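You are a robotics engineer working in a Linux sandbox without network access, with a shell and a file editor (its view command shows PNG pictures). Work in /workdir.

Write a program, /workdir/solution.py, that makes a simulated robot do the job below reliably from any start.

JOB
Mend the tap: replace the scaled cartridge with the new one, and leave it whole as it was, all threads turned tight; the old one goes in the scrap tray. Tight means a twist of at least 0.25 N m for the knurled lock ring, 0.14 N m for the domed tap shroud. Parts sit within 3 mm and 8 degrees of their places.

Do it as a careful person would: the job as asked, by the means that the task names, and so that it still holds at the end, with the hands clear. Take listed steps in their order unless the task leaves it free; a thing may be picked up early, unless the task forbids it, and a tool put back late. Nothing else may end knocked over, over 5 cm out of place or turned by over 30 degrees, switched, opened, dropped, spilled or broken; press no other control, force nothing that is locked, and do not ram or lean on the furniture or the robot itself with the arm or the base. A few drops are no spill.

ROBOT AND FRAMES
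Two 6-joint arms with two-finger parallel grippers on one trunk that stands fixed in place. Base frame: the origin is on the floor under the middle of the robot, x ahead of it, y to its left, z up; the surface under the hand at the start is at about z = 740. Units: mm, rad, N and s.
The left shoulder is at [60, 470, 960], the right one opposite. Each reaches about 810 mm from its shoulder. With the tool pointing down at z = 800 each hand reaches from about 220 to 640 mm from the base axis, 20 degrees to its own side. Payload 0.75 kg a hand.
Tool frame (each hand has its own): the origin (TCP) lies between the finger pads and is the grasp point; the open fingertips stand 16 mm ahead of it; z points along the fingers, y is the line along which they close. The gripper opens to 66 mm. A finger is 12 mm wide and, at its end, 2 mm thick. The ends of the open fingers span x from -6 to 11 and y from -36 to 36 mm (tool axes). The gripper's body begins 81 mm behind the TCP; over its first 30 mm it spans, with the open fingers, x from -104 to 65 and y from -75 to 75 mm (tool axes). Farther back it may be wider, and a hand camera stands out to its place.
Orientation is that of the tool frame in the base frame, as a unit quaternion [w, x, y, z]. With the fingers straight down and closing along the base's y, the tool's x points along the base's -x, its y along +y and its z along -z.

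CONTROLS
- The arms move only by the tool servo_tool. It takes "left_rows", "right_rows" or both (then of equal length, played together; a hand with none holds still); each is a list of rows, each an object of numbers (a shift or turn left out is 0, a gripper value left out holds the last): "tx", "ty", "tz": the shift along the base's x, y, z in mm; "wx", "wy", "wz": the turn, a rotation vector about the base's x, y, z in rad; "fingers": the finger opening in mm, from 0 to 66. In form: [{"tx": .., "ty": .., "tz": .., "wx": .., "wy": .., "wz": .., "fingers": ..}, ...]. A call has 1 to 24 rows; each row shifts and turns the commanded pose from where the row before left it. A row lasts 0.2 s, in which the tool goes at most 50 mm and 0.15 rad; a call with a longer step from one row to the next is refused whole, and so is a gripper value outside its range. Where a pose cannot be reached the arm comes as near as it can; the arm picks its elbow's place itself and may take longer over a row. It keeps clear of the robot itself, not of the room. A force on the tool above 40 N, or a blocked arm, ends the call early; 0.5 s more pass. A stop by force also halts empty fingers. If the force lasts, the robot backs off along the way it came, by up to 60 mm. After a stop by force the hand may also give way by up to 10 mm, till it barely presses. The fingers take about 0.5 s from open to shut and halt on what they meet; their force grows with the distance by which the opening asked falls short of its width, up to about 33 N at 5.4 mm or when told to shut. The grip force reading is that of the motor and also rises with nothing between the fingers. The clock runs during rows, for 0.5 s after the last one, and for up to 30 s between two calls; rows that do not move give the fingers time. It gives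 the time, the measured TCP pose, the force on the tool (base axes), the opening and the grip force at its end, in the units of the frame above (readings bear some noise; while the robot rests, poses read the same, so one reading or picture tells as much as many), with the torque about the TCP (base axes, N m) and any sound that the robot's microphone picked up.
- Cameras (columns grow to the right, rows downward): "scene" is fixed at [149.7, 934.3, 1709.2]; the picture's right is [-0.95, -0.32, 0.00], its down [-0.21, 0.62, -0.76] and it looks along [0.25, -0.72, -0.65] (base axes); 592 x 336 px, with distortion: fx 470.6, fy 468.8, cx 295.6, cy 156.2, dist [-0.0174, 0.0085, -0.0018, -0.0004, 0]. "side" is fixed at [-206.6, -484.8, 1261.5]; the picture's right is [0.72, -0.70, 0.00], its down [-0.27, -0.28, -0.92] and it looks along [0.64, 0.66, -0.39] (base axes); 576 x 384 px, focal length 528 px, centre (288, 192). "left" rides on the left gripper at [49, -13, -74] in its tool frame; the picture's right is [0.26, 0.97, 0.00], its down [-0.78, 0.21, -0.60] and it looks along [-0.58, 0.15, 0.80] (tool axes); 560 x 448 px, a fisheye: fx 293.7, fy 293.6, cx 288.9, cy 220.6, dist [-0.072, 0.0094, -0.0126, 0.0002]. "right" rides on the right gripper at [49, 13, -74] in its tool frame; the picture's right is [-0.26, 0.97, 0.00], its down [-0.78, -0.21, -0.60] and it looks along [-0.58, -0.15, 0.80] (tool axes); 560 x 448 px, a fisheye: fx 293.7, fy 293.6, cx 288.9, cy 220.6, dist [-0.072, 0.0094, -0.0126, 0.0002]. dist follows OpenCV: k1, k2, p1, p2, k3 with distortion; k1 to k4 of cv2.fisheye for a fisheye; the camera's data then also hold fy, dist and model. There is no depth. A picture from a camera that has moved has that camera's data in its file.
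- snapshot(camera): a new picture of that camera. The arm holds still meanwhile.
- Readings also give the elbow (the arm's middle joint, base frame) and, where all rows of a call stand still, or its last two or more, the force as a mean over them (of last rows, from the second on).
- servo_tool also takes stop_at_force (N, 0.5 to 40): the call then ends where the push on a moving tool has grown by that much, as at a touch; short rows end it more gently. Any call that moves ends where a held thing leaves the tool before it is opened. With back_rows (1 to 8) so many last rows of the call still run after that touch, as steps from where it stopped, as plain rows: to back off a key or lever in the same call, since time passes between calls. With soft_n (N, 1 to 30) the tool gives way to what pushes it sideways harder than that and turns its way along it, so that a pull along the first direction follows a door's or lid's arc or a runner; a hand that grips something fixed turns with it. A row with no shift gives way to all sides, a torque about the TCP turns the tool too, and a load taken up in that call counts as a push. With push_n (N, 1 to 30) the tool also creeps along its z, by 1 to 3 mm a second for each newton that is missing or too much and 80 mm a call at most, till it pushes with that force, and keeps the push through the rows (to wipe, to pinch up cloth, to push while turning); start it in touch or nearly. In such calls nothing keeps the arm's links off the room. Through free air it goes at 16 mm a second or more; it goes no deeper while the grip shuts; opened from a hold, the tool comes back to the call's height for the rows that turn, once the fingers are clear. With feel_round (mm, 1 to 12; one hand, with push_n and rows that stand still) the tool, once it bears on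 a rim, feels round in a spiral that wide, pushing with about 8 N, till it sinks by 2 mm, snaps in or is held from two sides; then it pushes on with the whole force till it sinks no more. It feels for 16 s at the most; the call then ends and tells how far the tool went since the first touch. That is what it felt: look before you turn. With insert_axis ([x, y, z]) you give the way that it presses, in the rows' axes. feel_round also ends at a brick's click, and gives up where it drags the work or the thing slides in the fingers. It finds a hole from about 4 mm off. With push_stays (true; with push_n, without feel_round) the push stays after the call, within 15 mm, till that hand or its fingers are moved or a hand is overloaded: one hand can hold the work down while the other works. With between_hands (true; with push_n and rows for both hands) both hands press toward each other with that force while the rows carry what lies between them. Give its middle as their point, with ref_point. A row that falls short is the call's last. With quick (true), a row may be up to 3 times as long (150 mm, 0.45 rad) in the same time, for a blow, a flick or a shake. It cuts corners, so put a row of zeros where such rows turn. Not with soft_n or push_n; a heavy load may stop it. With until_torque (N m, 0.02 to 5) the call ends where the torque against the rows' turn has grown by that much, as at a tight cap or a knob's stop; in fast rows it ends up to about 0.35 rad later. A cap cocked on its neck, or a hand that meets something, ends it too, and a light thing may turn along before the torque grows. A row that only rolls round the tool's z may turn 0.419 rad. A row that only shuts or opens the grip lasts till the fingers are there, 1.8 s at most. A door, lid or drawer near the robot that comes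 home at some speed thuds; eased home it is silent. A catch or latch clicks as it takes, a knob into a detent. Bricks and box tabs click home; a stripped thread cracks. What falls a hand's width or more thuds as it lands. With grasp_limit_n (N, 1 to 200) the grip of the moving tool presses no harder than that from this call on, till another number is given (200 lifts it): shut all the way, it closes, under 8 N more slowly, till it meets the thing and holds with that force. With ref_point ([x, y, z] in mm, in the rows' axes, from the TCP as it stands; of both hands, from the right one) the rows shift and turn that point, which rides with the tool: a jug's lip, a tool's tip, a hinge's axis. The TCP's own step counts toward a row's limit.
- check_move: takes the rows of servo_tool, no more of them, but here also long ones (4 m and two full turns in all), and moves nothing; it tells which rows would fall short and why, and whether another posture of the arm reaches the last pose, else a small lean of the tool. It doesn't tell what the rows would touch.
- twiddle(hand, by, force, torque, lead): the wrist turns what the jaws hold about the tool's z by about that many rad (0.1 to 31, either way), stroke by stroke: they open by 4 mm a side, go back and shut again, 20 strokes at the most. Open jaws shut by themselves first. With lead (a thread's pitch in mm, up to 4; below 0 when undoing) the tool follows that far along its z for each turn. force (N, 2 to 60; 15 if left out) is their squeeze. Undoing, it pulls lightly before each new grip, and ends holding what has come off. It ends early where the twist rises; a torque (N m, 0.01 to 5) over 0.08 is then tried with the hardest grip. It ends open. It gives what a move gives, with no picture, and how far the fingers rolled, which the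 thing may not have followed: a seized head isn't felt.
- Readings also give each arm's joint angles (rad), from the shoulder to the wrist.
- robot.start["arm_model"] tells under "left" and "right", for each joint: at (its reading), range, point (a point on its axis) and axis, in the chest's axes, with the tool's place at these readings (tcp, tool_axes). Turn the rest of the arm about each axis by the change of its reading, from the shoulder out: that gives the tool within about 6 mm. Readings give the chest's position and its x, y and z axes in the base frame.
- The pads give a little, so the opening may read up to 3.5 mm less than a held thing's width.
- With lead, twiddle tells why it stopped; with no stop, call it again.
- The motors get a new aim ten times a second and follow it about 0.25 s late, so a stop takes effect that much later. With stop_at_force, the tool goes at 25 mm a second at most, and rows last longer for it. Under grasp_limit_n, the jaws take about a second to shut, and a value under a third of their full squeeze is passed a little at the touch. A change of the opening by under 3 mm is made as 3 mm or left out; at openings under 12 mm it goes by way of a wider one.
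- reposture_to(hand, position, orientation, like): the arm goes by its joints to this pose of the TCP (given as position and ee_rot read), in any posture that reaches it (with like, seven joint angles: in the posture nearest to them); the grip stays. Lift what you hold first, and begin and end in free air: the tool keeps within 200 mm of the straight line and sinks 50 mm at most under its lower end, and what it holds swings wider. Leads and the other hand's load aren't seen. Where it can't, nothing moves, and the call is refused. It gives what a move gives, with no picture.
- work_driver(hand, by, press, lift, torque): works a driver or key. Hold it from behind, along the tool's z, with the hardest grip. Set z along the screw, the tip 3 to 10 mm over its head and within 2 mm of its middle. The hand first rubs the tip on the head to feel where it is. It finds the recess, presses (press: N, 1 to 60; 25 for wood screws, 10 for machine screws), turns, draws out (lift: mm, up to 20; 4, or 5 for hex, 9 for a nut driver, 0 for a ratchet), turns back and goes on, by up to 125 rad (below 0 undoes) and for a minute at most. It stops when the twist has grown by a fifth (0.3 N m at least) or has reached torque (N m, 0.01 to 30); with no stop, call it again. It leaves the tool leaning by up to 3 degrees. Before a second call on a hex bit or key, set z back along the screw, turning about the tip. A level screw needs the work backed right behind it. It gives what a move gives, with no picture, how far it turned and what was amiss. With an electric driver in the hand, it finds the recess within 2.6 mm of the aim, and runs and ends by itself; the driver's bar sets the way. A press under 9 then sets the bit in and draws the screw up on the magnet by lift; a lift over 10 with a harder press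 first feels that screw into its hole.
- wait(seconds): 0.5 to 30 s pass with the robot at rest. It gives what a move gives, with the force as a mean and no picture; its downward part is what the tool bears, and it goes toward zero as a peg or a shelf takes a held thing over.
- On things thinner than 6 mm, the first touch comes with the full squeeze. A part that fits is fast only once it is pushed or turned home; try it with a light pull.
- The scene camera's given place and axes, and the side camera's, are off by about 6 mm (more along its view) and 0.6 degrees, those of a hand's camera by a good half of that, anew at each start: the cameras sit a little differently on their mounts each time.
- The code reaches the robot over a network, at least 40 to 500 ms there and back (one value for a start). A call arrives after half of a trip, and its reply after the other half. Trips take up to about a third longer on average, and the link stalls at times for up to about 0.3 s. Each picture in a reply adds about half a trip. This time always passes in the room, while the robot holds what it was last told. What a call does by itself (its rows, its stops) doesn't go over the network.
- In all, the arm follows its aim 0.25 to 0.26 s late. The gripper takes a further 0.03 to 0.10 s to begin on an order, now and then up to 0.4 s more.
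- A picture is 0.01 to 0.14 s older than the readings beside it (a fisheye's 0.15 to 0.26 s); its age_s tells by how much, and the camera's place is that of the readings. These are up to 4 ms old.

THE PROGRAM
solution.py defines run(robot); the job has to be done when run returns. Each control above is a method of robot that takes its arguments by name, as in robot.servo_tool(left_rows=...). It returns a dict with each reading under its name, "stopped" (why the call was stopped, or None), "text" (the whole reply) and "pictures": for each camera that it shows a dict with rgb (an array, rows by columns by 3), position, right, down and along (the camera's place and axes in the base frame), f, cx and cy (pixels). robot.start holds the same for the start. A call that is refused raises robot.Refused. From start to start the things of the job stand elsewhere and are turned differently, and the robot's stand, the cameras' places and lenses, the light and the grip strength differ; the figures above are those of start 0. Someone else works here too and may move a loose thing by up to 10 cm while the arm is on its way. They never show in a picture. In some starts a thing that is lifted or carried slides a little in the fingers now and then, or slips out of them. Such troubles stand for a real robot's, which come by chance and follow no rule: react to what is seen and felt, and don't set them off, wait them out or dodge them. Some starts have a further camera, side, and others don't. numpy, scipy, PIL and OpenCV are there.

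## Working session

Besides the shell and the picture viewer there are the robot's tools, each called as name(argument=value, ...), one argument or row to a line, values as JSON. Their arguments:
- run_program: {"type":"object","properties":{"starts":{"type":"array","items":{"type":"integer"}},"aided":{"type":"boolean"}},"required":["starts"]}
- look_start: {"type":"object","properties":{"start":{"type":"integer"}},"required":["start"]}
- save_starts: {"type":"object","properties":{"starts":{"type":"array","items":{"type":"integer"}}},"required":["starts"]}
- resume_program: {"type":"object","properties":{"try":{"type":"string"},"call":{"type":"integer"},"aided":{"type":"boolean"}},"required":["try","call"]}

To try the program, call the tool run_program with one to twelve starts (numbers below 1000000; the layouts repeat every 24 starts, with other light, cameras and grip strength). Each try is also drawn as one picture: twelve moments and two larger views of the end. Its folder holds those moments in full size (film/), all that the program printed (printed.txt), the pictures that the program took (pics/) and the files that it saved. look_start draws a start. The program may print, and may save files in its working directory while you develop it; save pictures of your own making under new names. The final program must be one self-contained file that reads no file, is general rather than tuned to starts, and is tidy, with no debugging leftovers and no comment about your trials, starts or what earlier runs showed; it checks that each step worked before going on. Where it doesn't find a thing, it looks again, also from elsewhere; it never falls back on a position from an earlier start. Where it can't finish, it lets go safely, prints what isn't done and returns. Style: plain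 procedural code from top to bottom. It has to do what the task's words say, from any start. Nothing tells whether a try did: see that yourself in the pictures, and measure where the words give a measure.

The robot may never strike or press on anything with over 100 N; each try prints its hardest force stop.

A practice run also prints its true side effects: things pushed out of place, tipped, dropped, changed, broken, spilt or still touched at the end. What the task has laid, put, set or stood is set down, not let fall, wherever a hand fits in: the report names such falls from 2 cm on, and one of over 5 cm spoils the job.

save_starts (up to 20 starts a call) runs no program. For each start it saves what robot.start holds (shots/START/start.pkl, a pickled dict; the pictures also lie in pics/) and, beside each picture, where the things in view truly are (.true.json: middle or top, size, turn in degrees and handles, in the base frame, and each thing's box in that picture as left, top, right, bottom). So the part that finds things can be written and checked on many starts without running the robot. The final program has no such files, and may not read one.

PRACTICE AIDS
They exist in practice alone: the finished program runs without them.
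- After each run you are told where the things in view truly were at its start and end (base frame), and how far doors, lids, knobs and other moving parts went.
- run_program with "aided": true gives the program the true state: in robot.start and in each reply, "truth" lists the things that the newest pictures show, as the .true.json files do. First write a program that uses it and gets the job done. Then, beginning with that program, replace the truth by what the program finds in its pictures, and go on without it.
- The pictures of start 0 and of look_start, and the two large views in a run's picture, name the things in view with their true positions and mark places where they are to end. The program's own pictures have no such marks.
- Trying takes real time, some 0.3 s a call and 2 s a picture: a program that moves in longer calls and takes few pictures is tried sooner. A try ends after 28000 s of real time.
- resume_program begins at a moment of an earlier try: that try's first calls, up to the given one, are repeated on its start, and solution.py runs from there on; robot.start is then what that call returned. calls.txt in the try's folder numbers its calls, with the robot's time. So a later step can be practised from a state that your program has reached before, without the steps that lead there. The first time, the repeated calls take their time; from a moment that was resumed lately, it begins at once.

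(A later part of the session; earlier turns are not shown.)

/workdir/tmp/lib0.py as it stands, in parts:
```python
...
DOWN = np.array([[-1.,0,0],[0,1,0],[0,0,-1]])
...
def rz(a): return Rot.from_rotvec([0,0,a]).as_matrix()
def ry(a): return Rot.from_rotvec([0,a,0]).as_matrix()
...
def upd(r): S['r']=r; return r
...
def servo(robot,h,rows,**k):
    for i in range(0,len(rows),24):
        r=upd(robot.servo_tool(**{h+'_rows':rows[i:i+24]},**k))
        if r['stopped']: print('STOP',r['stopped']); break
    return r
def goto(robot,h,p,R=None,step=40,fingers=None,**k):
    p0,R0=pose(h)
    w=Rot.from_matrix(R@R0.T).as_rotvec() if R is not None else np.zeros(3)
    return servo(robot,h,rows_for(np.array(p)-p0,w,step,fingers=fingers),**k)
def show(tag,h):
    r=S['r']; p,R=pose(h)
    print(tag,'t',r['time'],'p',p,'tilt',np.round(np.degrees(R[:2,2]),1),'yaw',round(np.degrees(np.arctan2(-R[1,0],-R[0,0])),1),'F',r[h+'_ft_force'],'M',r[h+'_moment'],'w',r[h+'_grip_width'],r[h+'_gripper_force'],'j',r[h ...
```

run_program(
  starts=[2],
  aided=true,
)

```text
start 2: the program ran to its end; ended at 7 s after 12 calls; force stops 0; side effects: none; picture: runs/003_start2/film.png
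truly, at the start (base frame, mm): new cartridge middle [477.0, -20.0, 779.0], turned 154.0 degrees; domed tap shroud middle [470.0, 135.0, 864.0], turned -90.0 degrees; tap lever middle [434.0, 135.0, 902.0], turned -90.0 degrees; scrap tray top [475.0, -140.0, 744.0], turned -90.0 degrees; scrap tray middle [475.0, -140.0, 751.0], turned -90.0 degrees; tap leaflet middle [710.0, 14.0, 873.0], turned -104.0 degrees
truly, at the end (base frame, mm): new cartridge middle [477.0, -20.0, 779.0], turned 154.0 degrees; domed tap shroud middle [470.0, 135.0, 864.0], turned -90.0 degrees; tap lever middle [434.0, 135.0, 902.0], turned -90.0 degrees; scrap tray top [475.0, -140.0, 744.0], turned -90.0 degrees; scrap tray middle [475.0, -140.0, 751.0], turned -90.0 degrees; tap leaflet middle [710.0, 14.0, 873.0], turned -104.0 degrees
.23, -0.295, 1.695, 0.812] None
time: 2.8
left_position: [312.3, 167.7, 1098.8]
left_ee_rot: [-0.007, 0.002, 1.0, 0.01]
left_ft_force: [-3.3, 4.3, -3.6]
left_moment: [-0.12, -0.01, -0.07]
left_grip_width: 66.1
left_gripper_force: 0.0
left_joint angles: [0.876, 0.147, 0.0, 1.255, -0.002, 1.763, 0.871]
left_elbow: [126.1, 391.2, 1248.2]
right_position: [552.8, -112.2, 1003.1]
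right_ee_rot: [0.187, 0.08, 0.979, -0.019]
right_ft_force: [-4.0, -4.2, 1.2]
right_moment: [0.14, -0.01, -0.04]
right_grip_width: 66.1
right_gripper_force: 0.0
right_joint angles: [0.723, 0.97, 0.0, 0.23, -0.295, 1.695, 0.812]
right_elbow: [271.1, -283.9, 1081.0]
right hand out of reach, approached as far as the arm can: row 1 (row 1: the arm is stretched; short by 31.0 mm and 0.017 rad)
right joints allow a turn about the tool's z of: [2.269, -3.84]
chest position: [0.0, -0.1, 960.0]
chest axes: [[1.0, 0.0, 0.0], [0.0, 1.0, 0.0], [0.0, 0.0, 1.0]] []
a t 3.7 p [ 553.7 -112.6 1000.7] tilt [20.8 -4.1] yaw -9.3 F [-3.1, -3.2, 1.2] M [0.11, 0.01, 0.05] w 66.1 0.1 j [0.723, 0.976, 0.0, 0.229, -0.3, 1.695, 0.813] None
time: 3.7
left_position: [312.3, 167.6, 1098.9]
left_ee_rot: [-0.007, 0.002, 1.0, 0.01]
left_ft_force: [-1.5, 2.7, -3.2]
left_moment: [-0.11, -0.01, 0.0]
left_grip_width: 66.1
left_gripper_force: 0.1
left_joint angles: [0.876, 0.147, 0.0, 1.255, -0.002, 1.763, 0.871]
left_elbow: [126.1, 391.2, 1248.2]
right_position: [553.7, -112.6, 1000.7]
right_ee_rot: [0.187, 0.081, 0.979, -0.021]
right_ft_force: [-3.1, -3.2, 1.2]
right_moment: [0.11, 0.01, 0.05]
right_grip_width: 66.1
right_gripper_force: 0.1
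right_joint angles: [0.723, 0.976, 0.0, 0.229, -0.3, 1.695, 0.813]
right_elbow: [271.1, -284.1, 1079.1]
right hand out of reach, approached as far as the arm can: row 1 (row 1: the arm is stretched; short by 37.0 mm and 0.017 rad)
right joints allow a turn about the tool's z of: [2.269, -3.84]
chest position: [0.0, -0.1, 960.0]
chest axes: [[1.0, 0.0, 0.0], [0.0, 1.0, 0.0], [0.0, 0.0, 1.0]] []
a t 4.5 p [ 555.6 -111.2  994.7] tilt [20.8 -4.2] yaw -9.2 F [1.7, 0.0, -1.4] M [-0.03, 0.15, 0.08] w 66.1 0.1 j [0.723, 0.997, 0.0, 0.208, -0.302, 1.696, 0.812] None
a t 5.4 p [ 554.6 -110.3  995.1] tilt [20.8 -4.3] yaw -9.2 F [-1.0, -2.6, 0.4] M [0.1, -0.04, 0.15] w 66.1 0.0 j [0.726, 0.988, 0.0, 0.223, -0.302, 1.689, 0.815] None
a t 6.4 p [ 571.1 -107.5  946.7] tilt [23.9 -4.7] yaw -10.9 F [14.7, 13.5, 2.6] M [-0.02, 0.1, 0.07] w 66.1 0.0 j [0.724, 0.904, 0.0, 0.572, -0.351, 1.398, 0.929] None
```

```bash
cd /workdir; ls runs/003_start2 runs/003_start2/*/; cat runs/003_start2/calls.txt | cut -c1-200; head -30 runs/003_start2/printed.txt
```

```text
runs/003_start2:
calls.txt
film
film.png
pics
printed.txt
solution.py

runs/003_start2/film/:
00_0s.png
01_0s.png
02_0s.png
03_5s.png
04_5s.png
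05_5s.png
06_5s.png
07_5s.png
08_5s.png
09_7s.png
10_7s.png
11_7s.png

runs/003_start2/pics/:
000_left.json
000_left.png
000_right.json
000_right.png
000_scene.json
000_scene.png
000_side.json
000_side.png
002_right.json
002_right.png
004_right.json
004_right.png
006_right.json
006_right.png
008_right.json
008_right.png
011_right.json
011_right.png
013_right.json
013_right.png
1 2.0 s servo_tool
2 2.0 s snapshot
3 2.8 s servo_tool
4 2.9 s snapshot
5 3.7 s servo_tool
6 3.7 s snapshot
7 4.5 s servo_tool
8 4.6 s snapshot
9 5.4 s servo_tool
10 5.4 s snapshot
11 6.4 s servo_tool
12 6.5 s snapshot
a t 2.0 p [ 553.4 -111.9 1005.5] tilt [21.  -3.4] yaw -9.4 F [-3.9, -3.7, 0.0] M [0.09, -0.01, -0.05] w 66.1 0.0 j [0.723, 0.962, 0.0, 0.239, -0.295, 1.686, 0.813] None
time: 2.0
left_position: [312.2, 167.7, 1098.7]
left_ee_rot: [-0.007, 0.002, 1.0, 0.01]
left_ft_force: [-2.2, 5.3, -3.1]
left_moment: [-0.12, -0.04, 0.0]
left_grip_width: 66.1
left_gripper_force: 0.1
left_joint angles: [0.876, 0.147, 0.0, 1.257, -0.002, 1.763, 0.871]
left_elbow: [126.1, 391.2, 1248.2]
right_position: [553.4, -111.9, 1005.5]
right_ee_rot: [0.189, 0.08, 0.979, -0.015]
right_ft_force: [-3.9, -3.7, 0.0]
right_moment: [0.09, -0.01, -0.05]
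right_grip_width: 66.1
right_gripper_force: 0.0
right_joint angles: [0.723, 0.962, 0.0, 0.239, -0.295, 1.686, 0.813]
right_elbow: [270.0, -285.0, 1083.0]
right hand out of reach, approached as far as the arm can: row 7 (row 7: the arm is stretched; short by 35.0 mm and 0.07 rad)
right joints allow a turn about the tool's z of: [2.269, -3.84]
chest position: [0.0, -0.1, 960.0]
chest axes: [[1.0, 0.0, 0.0], [0.0, 1.0, 0.0], [0.0, 0.0, 1.0]] []
a t 2.8 p [ 552.8 -112.2 1003.1] tilt [20.8 -3.8] yaw -9.3 F [-4.0, -4.2, 1.2] M [0.14, -0.01, -0.04] w 66.1 0.0 j [0.723, 0.97, 0.0, 0.23, -0.295, 1.695, 0.812] None
time: 2.8
left_position: [312.3, 167.7, 1098.8]
left_ee_rot: [-0.007, 0.002, 1.0, 0.01]
left_ft_force: [-3.3, 4.3, -3.6]
left_moment: [-0.12, -0.01, -0.07]
left_grip_width: 66.1
left_gripper_force: 0.0
```

View /workdir/runs/003_start2/film.png

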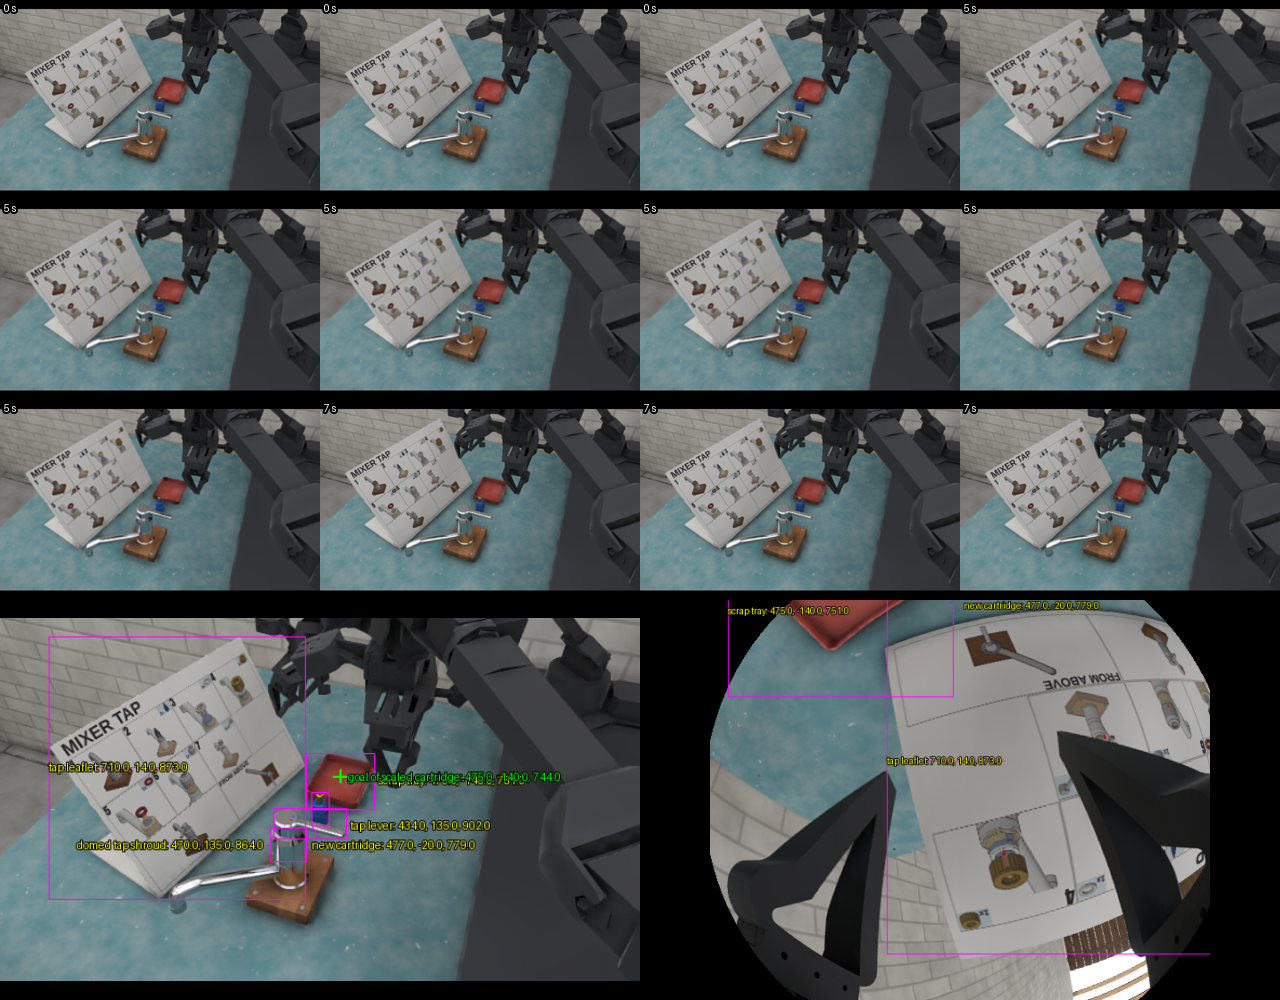

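```bash
cd /workdir; cat tmp/lib0.py > solution.py; cat >> solution.py <<'E'
def run(robot):
    upd(robot.start)
    h='left'
    goto(robot,'right',[300,-250,1030],None)
    for p,yaw,pit in (([560,230,1010],-0.2,-0.5),([590,200,960],-0.2,-0.6),([600,140,960],-0.3,-0.6),([590,80,960],-0.4,-0.7),([590,80,1000],-0.3,-0.9),([620,160,1000],-0.2,-0.9)):
        R=rz(yaw)@ry(pit)@DOWN
        r=goto(robot,h,p,R); show('a',h)
        robot.snapshot(camera=h)
    goto(robot,h,[450,150,1000],DOWN)
    for p,yaw in (([470,135,960],0),([470,135,935],0),([470,135,935],-1.0),([470,135,935],1.0),([470,135,935],2.0)):
        r=goto(robot,h,p,rz(yaw)@DOWN); show('b',h)
        robot.snapshot(camera=h)
    goto(robot,h,[450,100,960],rz(-0.8)@DOWN)
    r=goto(robot,h,[450,10,940],rz(-0.8)@ry(-0.3)@DOWN); show('c',h)
    r=goto(robot,h,[460,0,850],rz(-0.8)@ry(-0.5)@DOWN); show('c',h)
    robot.snapshot(camera=h)
    r=goto(robot,h,[440,10,800],rz(-0.8)@ry(-0.6)@DOWN); show('c',h)
    robot.snapshot(camera=h)
E
```

```text
(no output)
```

run_program(
  starts=[2],
  aided=true,
)

```text
start 2: the program ran to its end; ended at 30 s after 30 calls; force stops 0; side effects: none; picture: runs/004_start2/film.png
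truly, at the start (base frame, mm): new cartridge middle [477.0, -20.0, 779.0], turned 154.0 degrees; domed tap shroud middle [470.0, 135.0, 864.0], turned -90.0 degrees; tap lever middle [434.0, 135.0, 902.0], turned -90.0 degrees; scrap tray top [475.0, -140.0, 744.0], turned -90.0 degrees; scrap tray middle [475.0, -140.0, 751.0], turned -90.0 degrees; tap leaflet middle [710.0, 14.0, 873.0], turned -104.0 degrees
truly, at the end (base frame, mm): new cartridge middle [477.0, -20.0, 779.0], turned 154.0 degrees; domed tap shroud middle [470.0, 135.0, 864.0], turned -90.0 degrees; tap lever middle [434.0, 135.0, 902.0], turned -90.0 degrees; scrap tray top [475.0, -140.0, 744.0], turned -90.0 degrees; scrap tray middle [475.0, -140.0, 751.0], turned -90.0 degrees; tap leaflet middle [710.0, 14.0, 873.0], turned -104.0 degrees
a t 3.5 p [ 554.2  230.7 1006.3] tilt [26. -6.] yaw -11.3 F [-10.0, 5.4, -3.0] M [0.02, 0.09, 0.06] w 66.1 0.0 j [0.496, 0.36, 0.0, 1.333, -0.148, 0.986, 0.349] None
a t 4.6 p [590.2 202.8 958.7] tilt [31.4 -6.5] yaw -11.9 F [-10.1, 6.6, -0.7] M [0.06, 0.12, -0.06] w 66.1 0.1 j [0.527, 0.497, 0.0, 1.312, -0.257, 0.78, 0.45] None
a t 5.6 p [601.1 139.6 956.9] tilt [31.3 -9.6] yaw -16.8 F [-12.0, 7.2, -1.5] M [-0.09, -0.09, 0.04] w 66.1 0.1 j [0.602, 0.642, 0.0, 1.073, -0.229, 0.853, 0.407] None
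a t 6.7 p [588.1  78.4 960.4] tilt [ 33.8 -14.3] yaw -23.7 F [-11.1, 10.1, -1.4] M [0.13, 0.13, -0.08] w 66.1 0.0 j [0.695, 0.688, 0.0, 1.018, -0.265, 0.782, 0.408] None
a t 7.7 p [595.8  79.4 989.1] tilt [ 42.5 -12.8] yaw -17.4 F [12.9, -10.7, -0.2] M [0.12, 0.1, 0.03] w 66.1 0.1 j [0.728, 0.628, 0.0, 1.117, -0.576, 0.644, 0.759] None
a t 9.0 p [ 620.6  158.7 1000.5] tilt [44.4 -9.1] yaw -11.9 F [11.8, -8.6, -0.9] M [0.06, 0.13, 0.03] w 66.1 0.0 j [0.604, 0.52, 0.0, 1.278, -0.618, 0.562, 0.794] None
b t 12.1 p [465.7 135.  961.4] tilt [-0.2  0.2] yaw 0.6 F [-11.7, 8.9, -3.6] M [0.13, 0.0, 0.11] w 66.1 0.1 j [0.691, 0.642, 0.0, 0.939, 0.0, 1.567, 0.7] None
b t 12.9 p [470.7 131.3 939.6] tilt [ 0.5 -0.8] yaw -0.6 F [0.9, -1.6, 4.1] M [0.15, 0.03, 0.12] w 66.1 0.0 j [0.688, 0.656, 0.0, 0.988, 0.005, 1.484, 0.675] None
b t 15.2 p [468.6 136.7 927.6] tilt [-1.3  0.2] yaw -56.8 F [-11.8, 8.6, -2.1] M [-0.01, -0.14, 0.1] w 66.1 0.1 j [0.679, 0.67, 0.0, 1.004, 0.012, 1.491, -0.314] None
b t 18.9 p [473.2 139.2 935.5] tilt [-0.9  2.4] yaw 56.7 F [-9.2, 7.9, -1.9] M [-0.14, -0.04, -0.16] w 66.1 0.0 j [0.682, 0.693, 0.0, 0.935, -0.021, 1.55, 1.674] None
b t 21.1 p [472.1 133.6 926.9] tilt [-0.2  1.9] yaw 114.7 F [9.6, -6.7, 1.0] M [0.04, -0.01, -0.13] w 66.1 0.0 j [0.693, 0.693, 0.0, 0.965, -0.024, 1.506, 2.695] None
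c t 27.1 p [448.7  11.2 931. ] tilt [ 11.  -11.3] yaw -46.8 F [10.3, -11.8, 1.5] M [0.05, 0.05, -0.13] w 66.1 0.1 j [0.874, 0.745, 0.0, 0.881, -0.023, 1.236, 0.061] None
c t 28.3 p [4.607e+02 1.000e-01 8.579e+02] tilt [ 20.  -20.2] yaw -45.6 F [3.2, -3.3, 0.3] M [0.03, 0.04, -0.06] w 66.1 0.1 j [0.88, 0.717, 0.0, 1.25, -0.072, 0.66, 0.127] None
c t 29.4 p [439.8   7.9 804.6] tilt [ 22.8 -23.5] yaw -45.7 F [2.2, -0.9, 3.1] M [0.13, 0.05, 0.04] w 66.1 0.2 j [0.902, 0.721, 0.0, 1.484, -0.178, 0.337, 0.253] None
```

```bash
cd /workdir; cat > tmp/mont.py <<'E'
import sys,glob
from PIL import Image,ImageDraw
def mont(files,out,cols=3,rot=False,crop=None,scale=1):
    ims=[]
    for f in files:
        im=Image.open(f).convert('RGB')
        if crop: im=im.crop(crop)
        if rot: im=im.rotate(180)
        if scale!=1: im=im.resize((int(im.width*scale),int(im.height*scale)),Image.LANCZOS)
        ImageDraw.Draw(im).text((3,3),f.split('/')[-1][:-4],fill=(255,255,0)); ims.append(im)
    w=max(i.width for i in ims);h=max(i.height for i in ims)
    M=Image.new('RGB',(w*cols,h*((len(ims)+cols-1)//cols)))
    for k,im in enumerate(ims): M.paste(im,((k%cols)*w,(k//cols)*h))
    M.save(out)
E
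cd tmp; python3 -c "
from mont import *
f=sorted(glob.glob('../runs/004_start2/pics/*left.png'))[1:]
print(f)
mont(f[:6],'a.png',rot=True); mont(f[6:],'b.png',rot=True)"
```

```text
['../runs/004_start2/pics/003_left.png', '../runs/004_start2/pics/005_left.png', '../runs/004_start2/pics/008_left.png', '../runs/004_start2/pics/010_left.png', '../runs/004_start2/pics/012_left.png', '../runs/004_start2/pics/014_left.png', '../runs/004_start2/pics/018_left.png', '../runs/004_start2/pics/020_left.png', '../runs/004_start2/pics/022_left.png', '../runs/004_start2/pics/025_left.png', '../runs/004_start2/pics/027_left.png', '../runs/004_start2/pics/032_left.png', '../runs/004_start2/pics/034_left.png']
```

View /workdir/tmp/a.png

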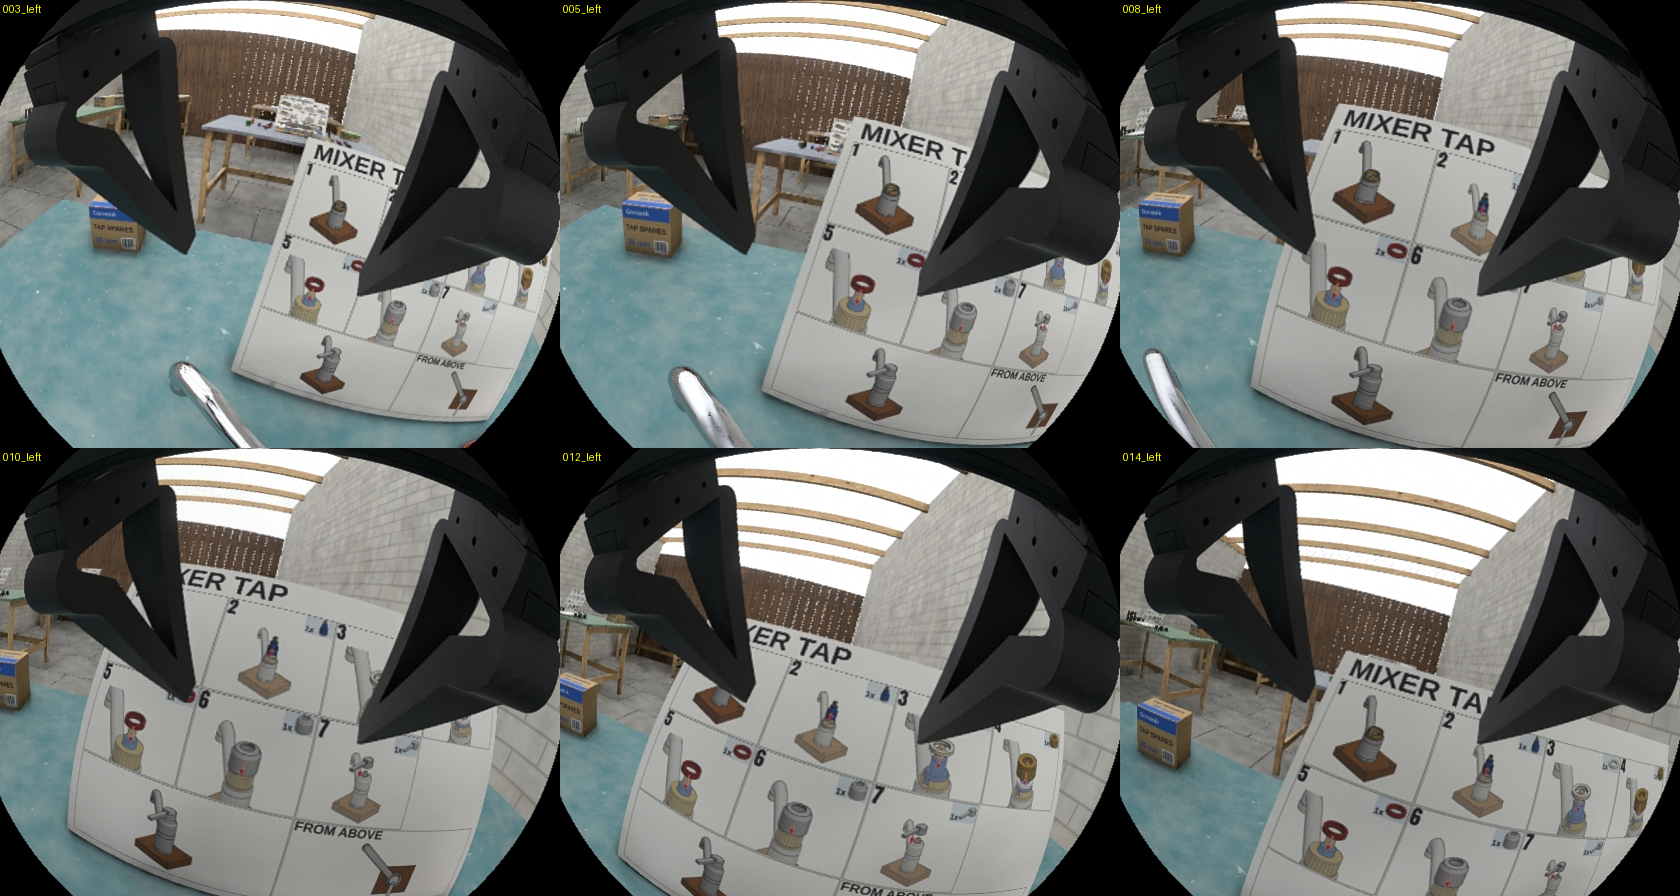

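View /workdir/tmp/b.png

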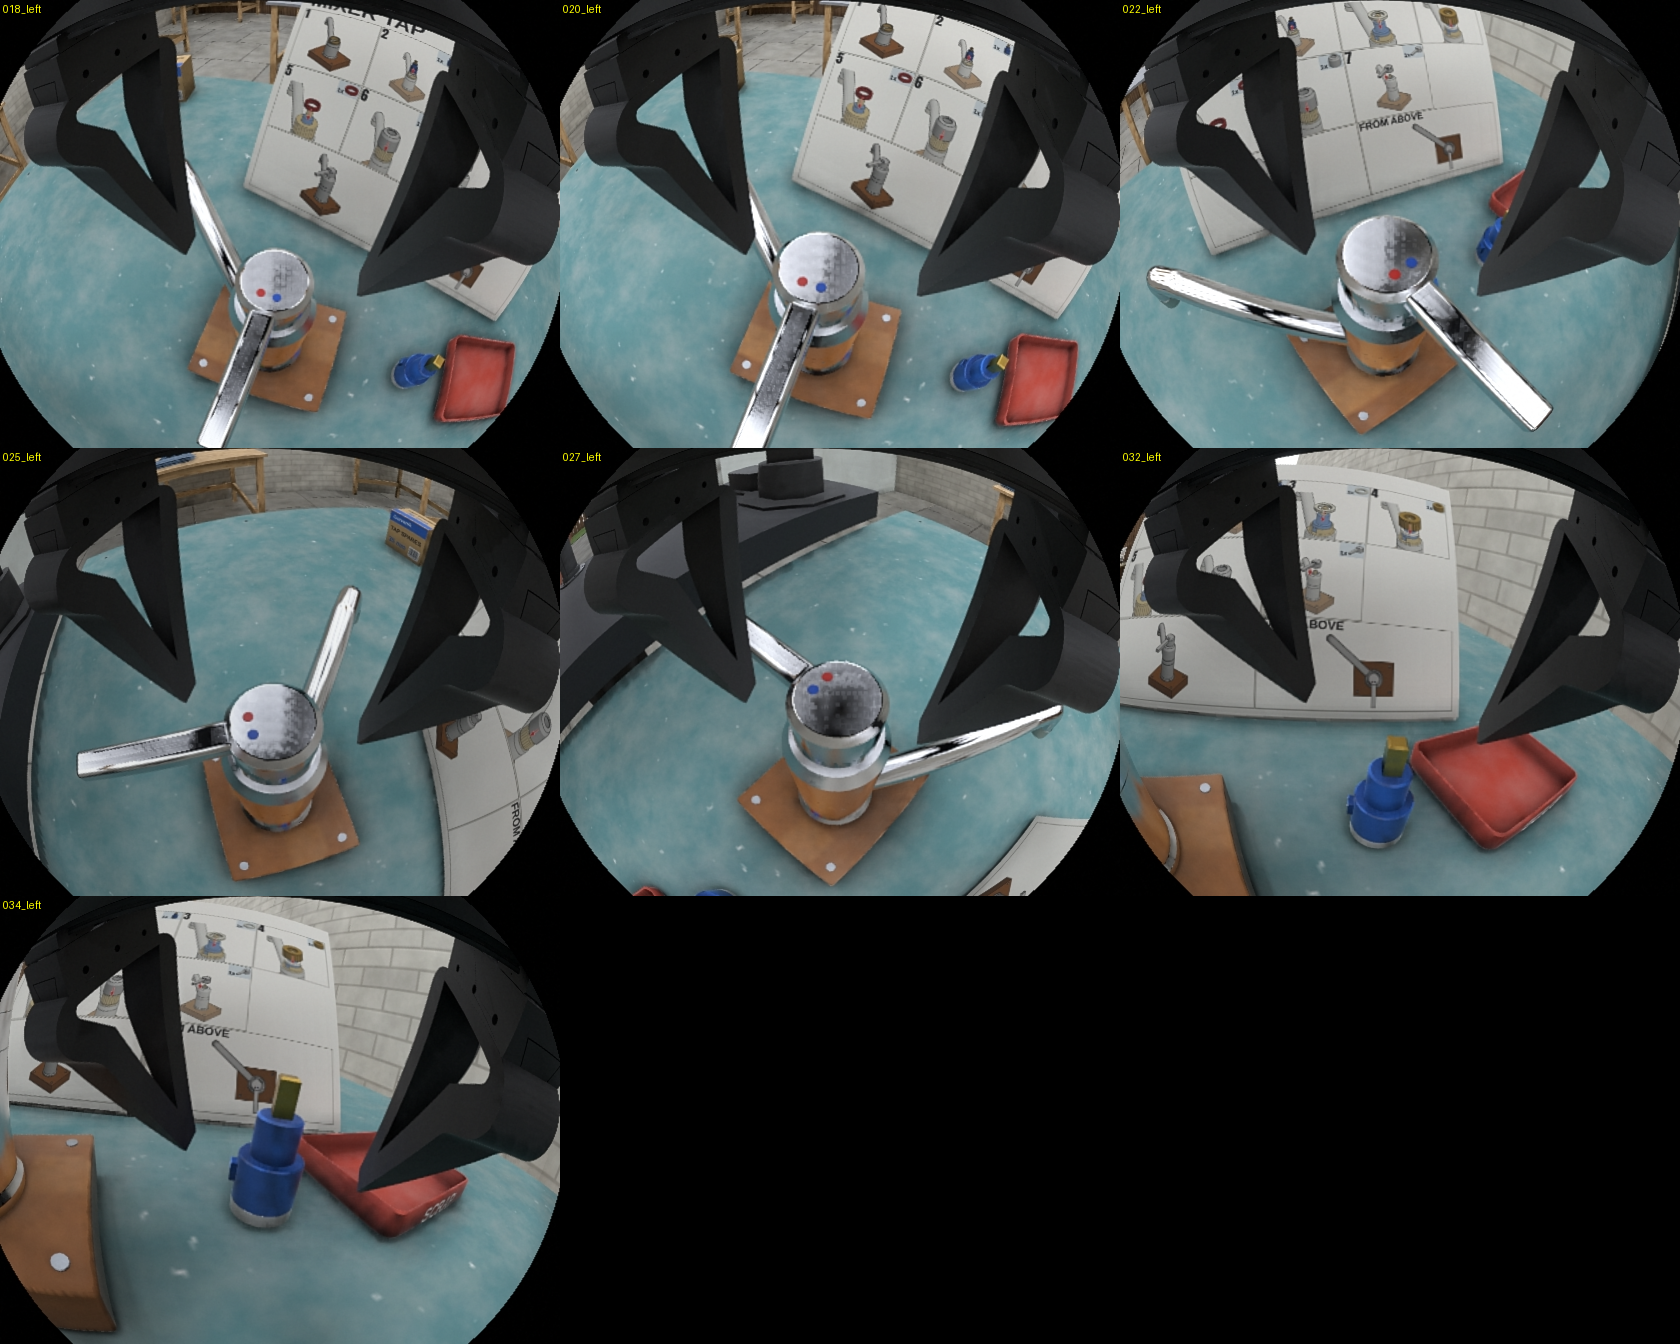

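```bash
cd /workdir/tmp; python3 -c "
from PIL import Image
def c(f,box,s=5):
    im=Image.open(f).convert('RGB').rotate(180).crop(box); return im.resize((500,500),Image.BICUBIC)
P='../runs/004_start2/pics/'
ims=[c(P+'014_left.png',(200,235,300,335)),c(P+'012_left.png',(225,225,325,325)),c(P+'012_left.png',(335,260,435,360)),c('../runs/003_start2/pics/013_right.png',(170,50,330,210)),c(P+'008_left.png',(170,230,290,350)),c(P+'010_left.png',(195,250,325,380)),c(P+'010_left.png',(310,280,420,390)),c(P+'034_left.png',(180,170,350,340))]
M=Image.new('RGB',(2000,1000))
for k,i in enumerate(ims): M.paste(i,((k%4)*500,(k//4)*500))
M.resize((1600,800),Image.LANCZOS).save('a.png')"
```

```text
(no output)
```

View /workdir/tmp/a.png

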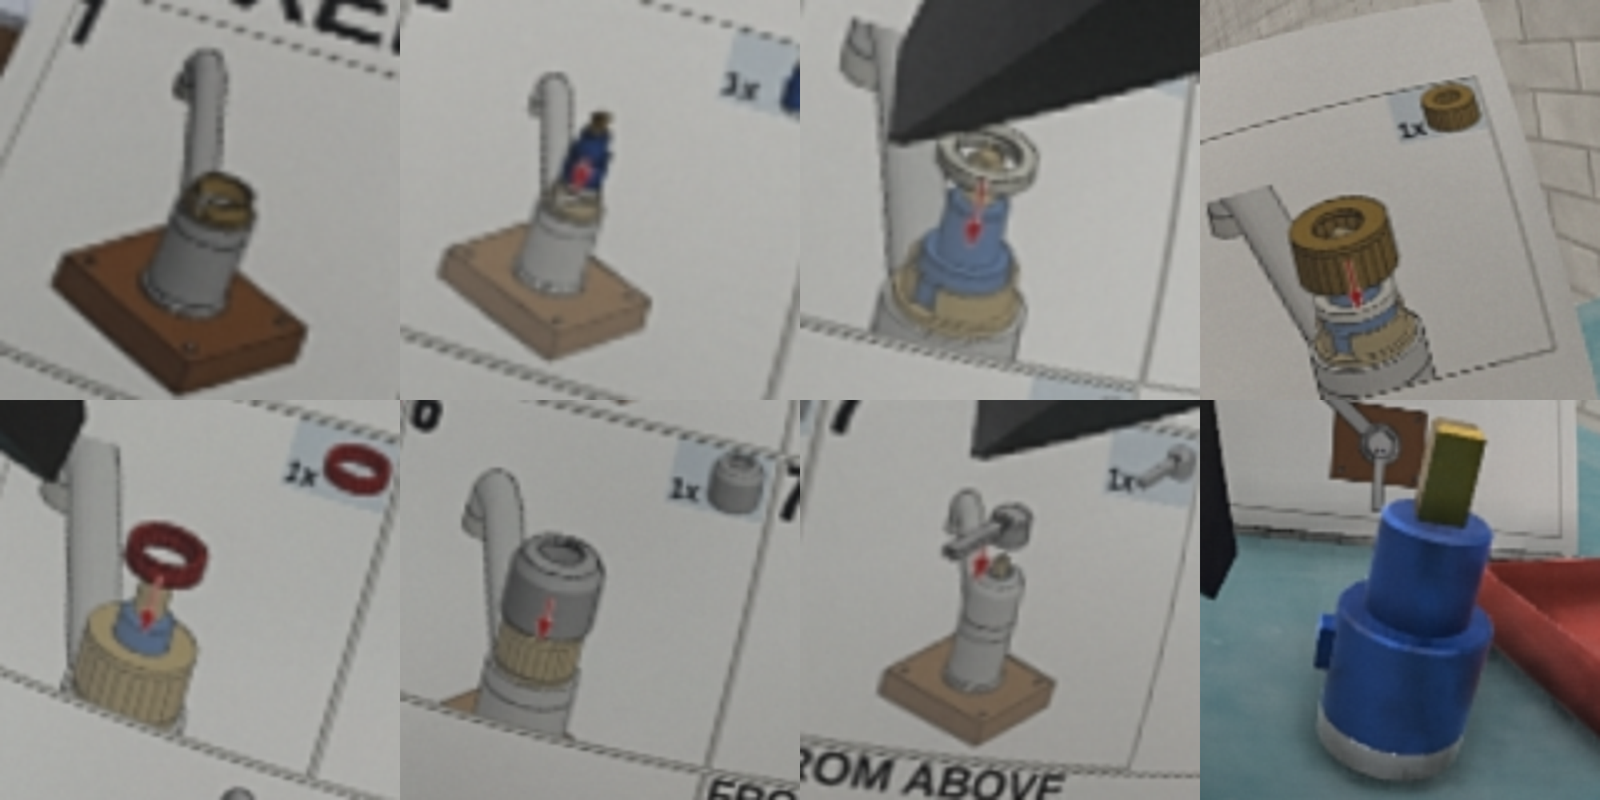

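```bash
cd /workdir
cat > tmp/vis.py <<'E'
import numpy as np, json, cv2
from PIL import Image
from scipy.spatial.transform import Rotation as Rot
from scipy.optimize import least_squares
def load(f):
    f=f[:-4] if f.endswith('.png') else f
    d=json.load(open(f+'.json')); d['rgb']=np.array(Image.open(f+'.png').convert('RGB')); return d
def cpose(pic):
    R=np.array([pic['right'],pic['down'],pic['along']],float).T
    u,_,v=np.linalg.svd(R); return np.array(pic['position'],float),u@v
def proj_c(pic,X):
    X=np.atleast_2d(X); d=pic.get('dist'); 
    if pic.get('model')=='fisheye':
        r=np.hypot(X[:,0],X[:,1])+1e-12; t=np.arctan2(r,X[:,2]); t2=t*t
        s=t*(1+t2*(d[0]+t2*(d[1]+t2*(d[2]+t2*d[3]))))/r; x,y=X[:,0]*s,X[:,1]*s
    else:
        x,y=X[:,0]/X[:,2],X[:,1]/X[:,2]
        if d is not None:
            r2=x*x+y*y; k=1+r2*(d[0]+r2*(d[1]+r2*d[4])); x,y=x*k+2*d[2]*x*y+d[3]*(r2+2*x*x),y*k+d[2]*(r2+2*y*y)+2*d[3]*x*y
    return np.c_[pic['f']*x+pic['cx'],pic.get('fy',pic['f'])*y+pic['cy']]
def proj(pic,X,cp=None):
    p,R=cp or cpose(pic); return proj_c(pic,(np.atleast_2d(X)-p)@R)
def rays_c(pic,uv):
    uv=np.atleast_2d(uv).astype(float); x=(uv[:,0]-pic['cx'])/pic['f']; y=(uv[:,1]-pic['cy'])/pic.get('fy',pic['f']); d=pic.get('dist')
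    if pic.get('model')=='fisheye':
        td=np.hypot(x,y)+1e-12; t=td.copy()
        for _ in range(12):
            t2=t*t; t=np.minimum(td/(1+t2*(d[0]+t2*(d[1]+t2*(d[2]+t2*d[3])))),1.35)
        return np.c_[x/td*np.sin(t),y/td*np.sin(t),np.cos(t)]
    if d is not None:
        x,y=cv2.undistortPoints(np.c_[x,y][:,None],np.eye(3),np.array(d,float))[:,0].T
    v=np.c_[x,y,np.ones_like(x)]; return v/np.linalg.norm(v,axis=1)[:,None]
def onplane(pic,uv,z,cp=None):
    p,R=cp or cpose(pic); r=rays_c(pic,uv)@R.T; return p+r*((z-p[2])/r[:,2])[:,None]
def ortho(pic,c,z,half,res,cp=None):
    g=np.arange(-half,half+1e-6,res); X,Y=np.meshgrid(-g,-g,indexing='ij')
    P=np.c_[X.ravel()+c[0],Y.ravel()+c[1],np.full(X.size,z)]
    uv=proj(pic,P,cp).reshape(*X.shape,2).astype(np.float32)
    return cv2.remap(pic['rgb'],uv[...,0],uv[...,1],cv2.INTER_CUBIC)
def tile(ims,cols,out):
    h=max(i.shape[0] for i in ims);w=max(i.shape[1] for i in ims)
    M=np.zeros((h*((len(ims)+cols-1)//cols),w*cols,3),np.uint8)
    for k,i in enumerate(ims): M[k//cols*h:k//cols*h+i.shape[0],k%cols*w:k%cols*w+i.shape[1]]=i if i.ndim==3 else i[...,None]
    Image.fromarray(M).save(out)
E
cd tmp; python3 -c "
from vis import *
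ims=[]
for n in (18,20,22,25,27):
    p=load('../runs/004_start2/pics/%03d_left'%n); print(p['position'],p['along'])
    ims.append(ortho(p,(470,135),765,100,0.5))
for s,c in ((5,'side'),(8,'scene'),(20,'scene')):
    p=load('../shots/%d/pics/000_%s'%(s,c));ims.append(ortho(p,(470,135),765,100,0.5))
tile(ims,4,'a.png')"
```

```text
[417.6, 121.2, 1035.2] [0.5716, 0.1611, -0.8046]
[421.3, 120.4, 1013.3] [0.5859, 0.1368, -0.7987]
[433.1, 170.6, 1002.7] [0.4249, -0.3952, -0.8145]
[458.5, 88.6, 1007.7] [0.1754, 0.6001, -0.7804]
[504.4, 92.5, 999.7] [-0.3821, 0.4862, -0.7859]
```

View /workdir/tmp/a.png

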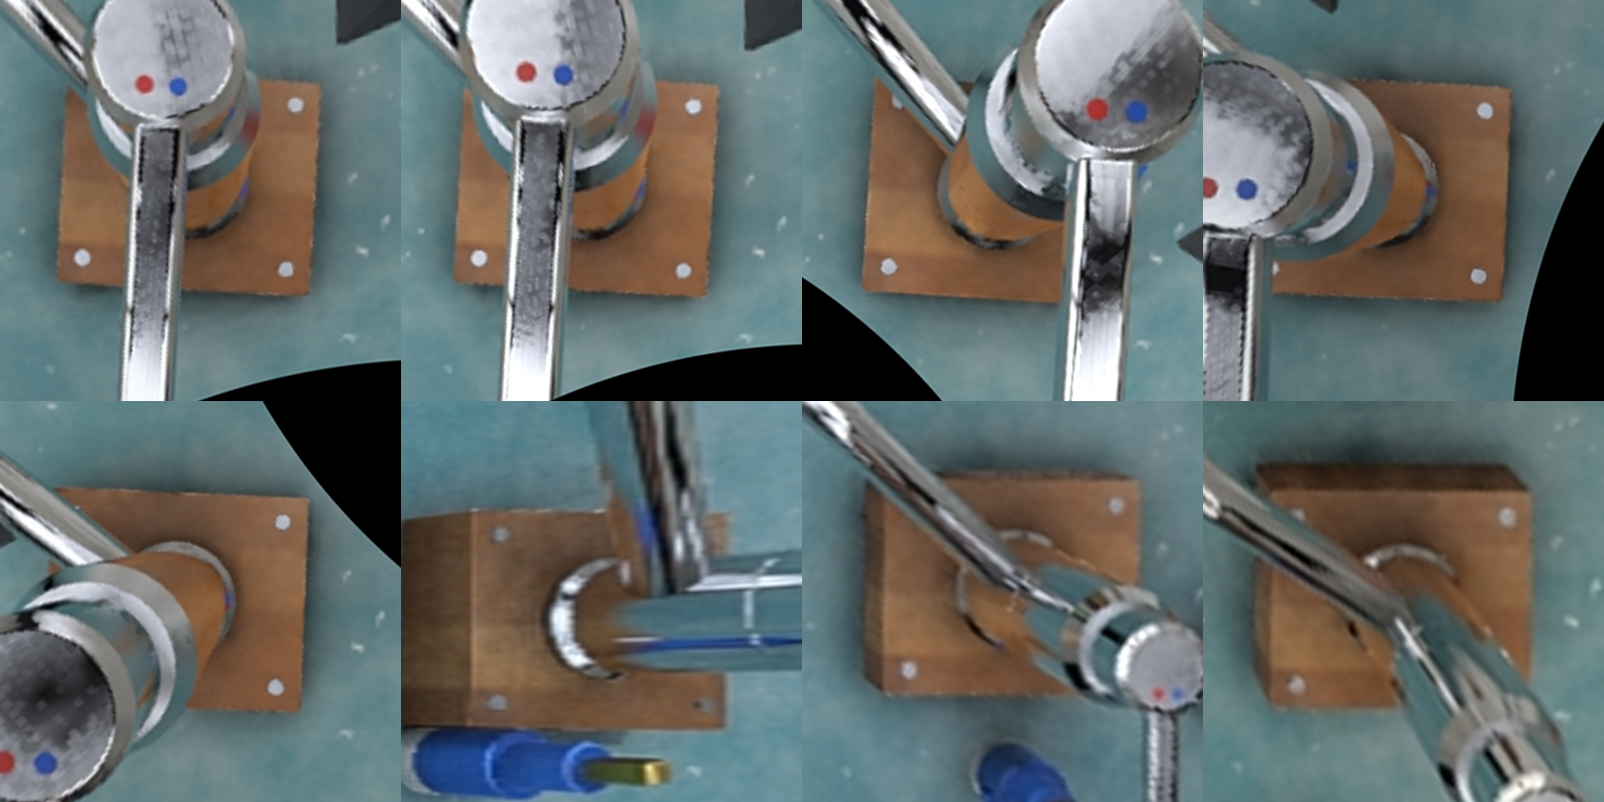

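```bash
cd /workdir; cat >> tmp/lib0.py <<'E'
import pickle, json
LOG=[]
class Rec:
    def __init__(s,robot):
        s.r=robot; s.start=robot.start; s.Refused=robot.Refused; LOG.append(('start',{},strip(robot.start)))
    def __getattr__(s,n):
        def f(**k):
            r=getattr(s.r,n)(**k); LOG.append((n,k,strip(r))); return r
        return f
def strip(r):
    r=dict(r); r['pictures']={c:dict(p) for c,p in r.get('pictures',{}).items()}; return r
def dump(): pickle.dump(LOG,open('log.pkl','wb'))
np.set_printoptions(suppress=True,precision=2,linewidth=200)
E
cat tmp/lib0.py > solution.py; cat >> solution.py <<'E'
def run(robot):
    robot=Rec(robot)
    upd(robot.start)
    h='left'
    goto(robot,'right',[300,-250,1030],None)
    goto(robot,h,[470,135,1000],rz(-0.7)@DOWN)
    goto(robot,h,[470,135,960],rz(-0.7)@DOWN)
    for k in ('tx','ty','tz'):
        for sg,n in ((1,12),(-1,24),(1,12)):
            for i in range(n):
                servo(robot,h,[{k:1.0*sg}])
                if i%12==11: robot.snapshot(camera=h)
    for k in ('wx','wy','wz'):
        for sg,n in ((1,8),(-1,16),(1,8)):
            for i in range(n):
                servo(robot,h,[{k:0.008*sg}])
                if i%8==7: robot.snapshot(camera=h)
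    for i in range(3): servo(robot,h,[{}])
    robot.wait(seconds=3)
    for p,yaw,pit in (([470,135,1020],-0.7,0),([400,135,1000],-0.7,0),([350,200,900],-0.7,0),([330,250,820],-0.7,0),([400,260,820],-0.7,0),([400,260,950],-0.7,0),([330,40,950],-0.7,0),([330,40,820],-0.7,0),([330,40,820],0.3,0),([330,40,820],-1.7,0),([400,60,960],-0.7,-0.3)):
        goto(robot,h,p,rz(yaw)@ry(pit)@DOWN); servo(robot,h,[{}]); robot.snapshot(camera=h)
    dump()
E
```

```text
(no output)
```

run_program(
  starts=[2],
)

```text
start 2: the program ran to its end; ended at 223 s after 304 calls; force stops 0; side effects: none; picture: runs/005_start2/film.png
truly, at the start (base frame, mm): new cartridge middle [477.0, -20.0, 779.0], turned 154.0 degrees; domed tap shroud middle [470.0, 135.0, 864.0], turned -90.0 degrees; tap lever middle [434.0, 135.0, 902.0], turned -90.0 degrees; scrap tray top [475.0, -140.0, 744.0], turned -90.0 degrees; scrap tray middle [475.0, -140.0, 751.0], turned -90.0 degrees; tap leaflet middle [710.0, 14.0, 873.0], turned -104.0 degrees
truly, at the end (base frame, mm): new cartridge middle [477.0, -20.0, 779.0], turned 154.0 degrees; domed tap shroud middle [470.0, 135.0, 864.0], turned -90.0 degrees; tap lever middle [434.0, 135.0, 902.0], turned -90.0 degrees; scrap tray top [475.0, -140.0, 744.0], turned -90.0 degrees; scrap tray middle [475.0, -140.0, 751.0], turned -90.0 degrees; tap leaflet middle [710.0, 14.0, 873.0], turned -104.0 degrees
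```

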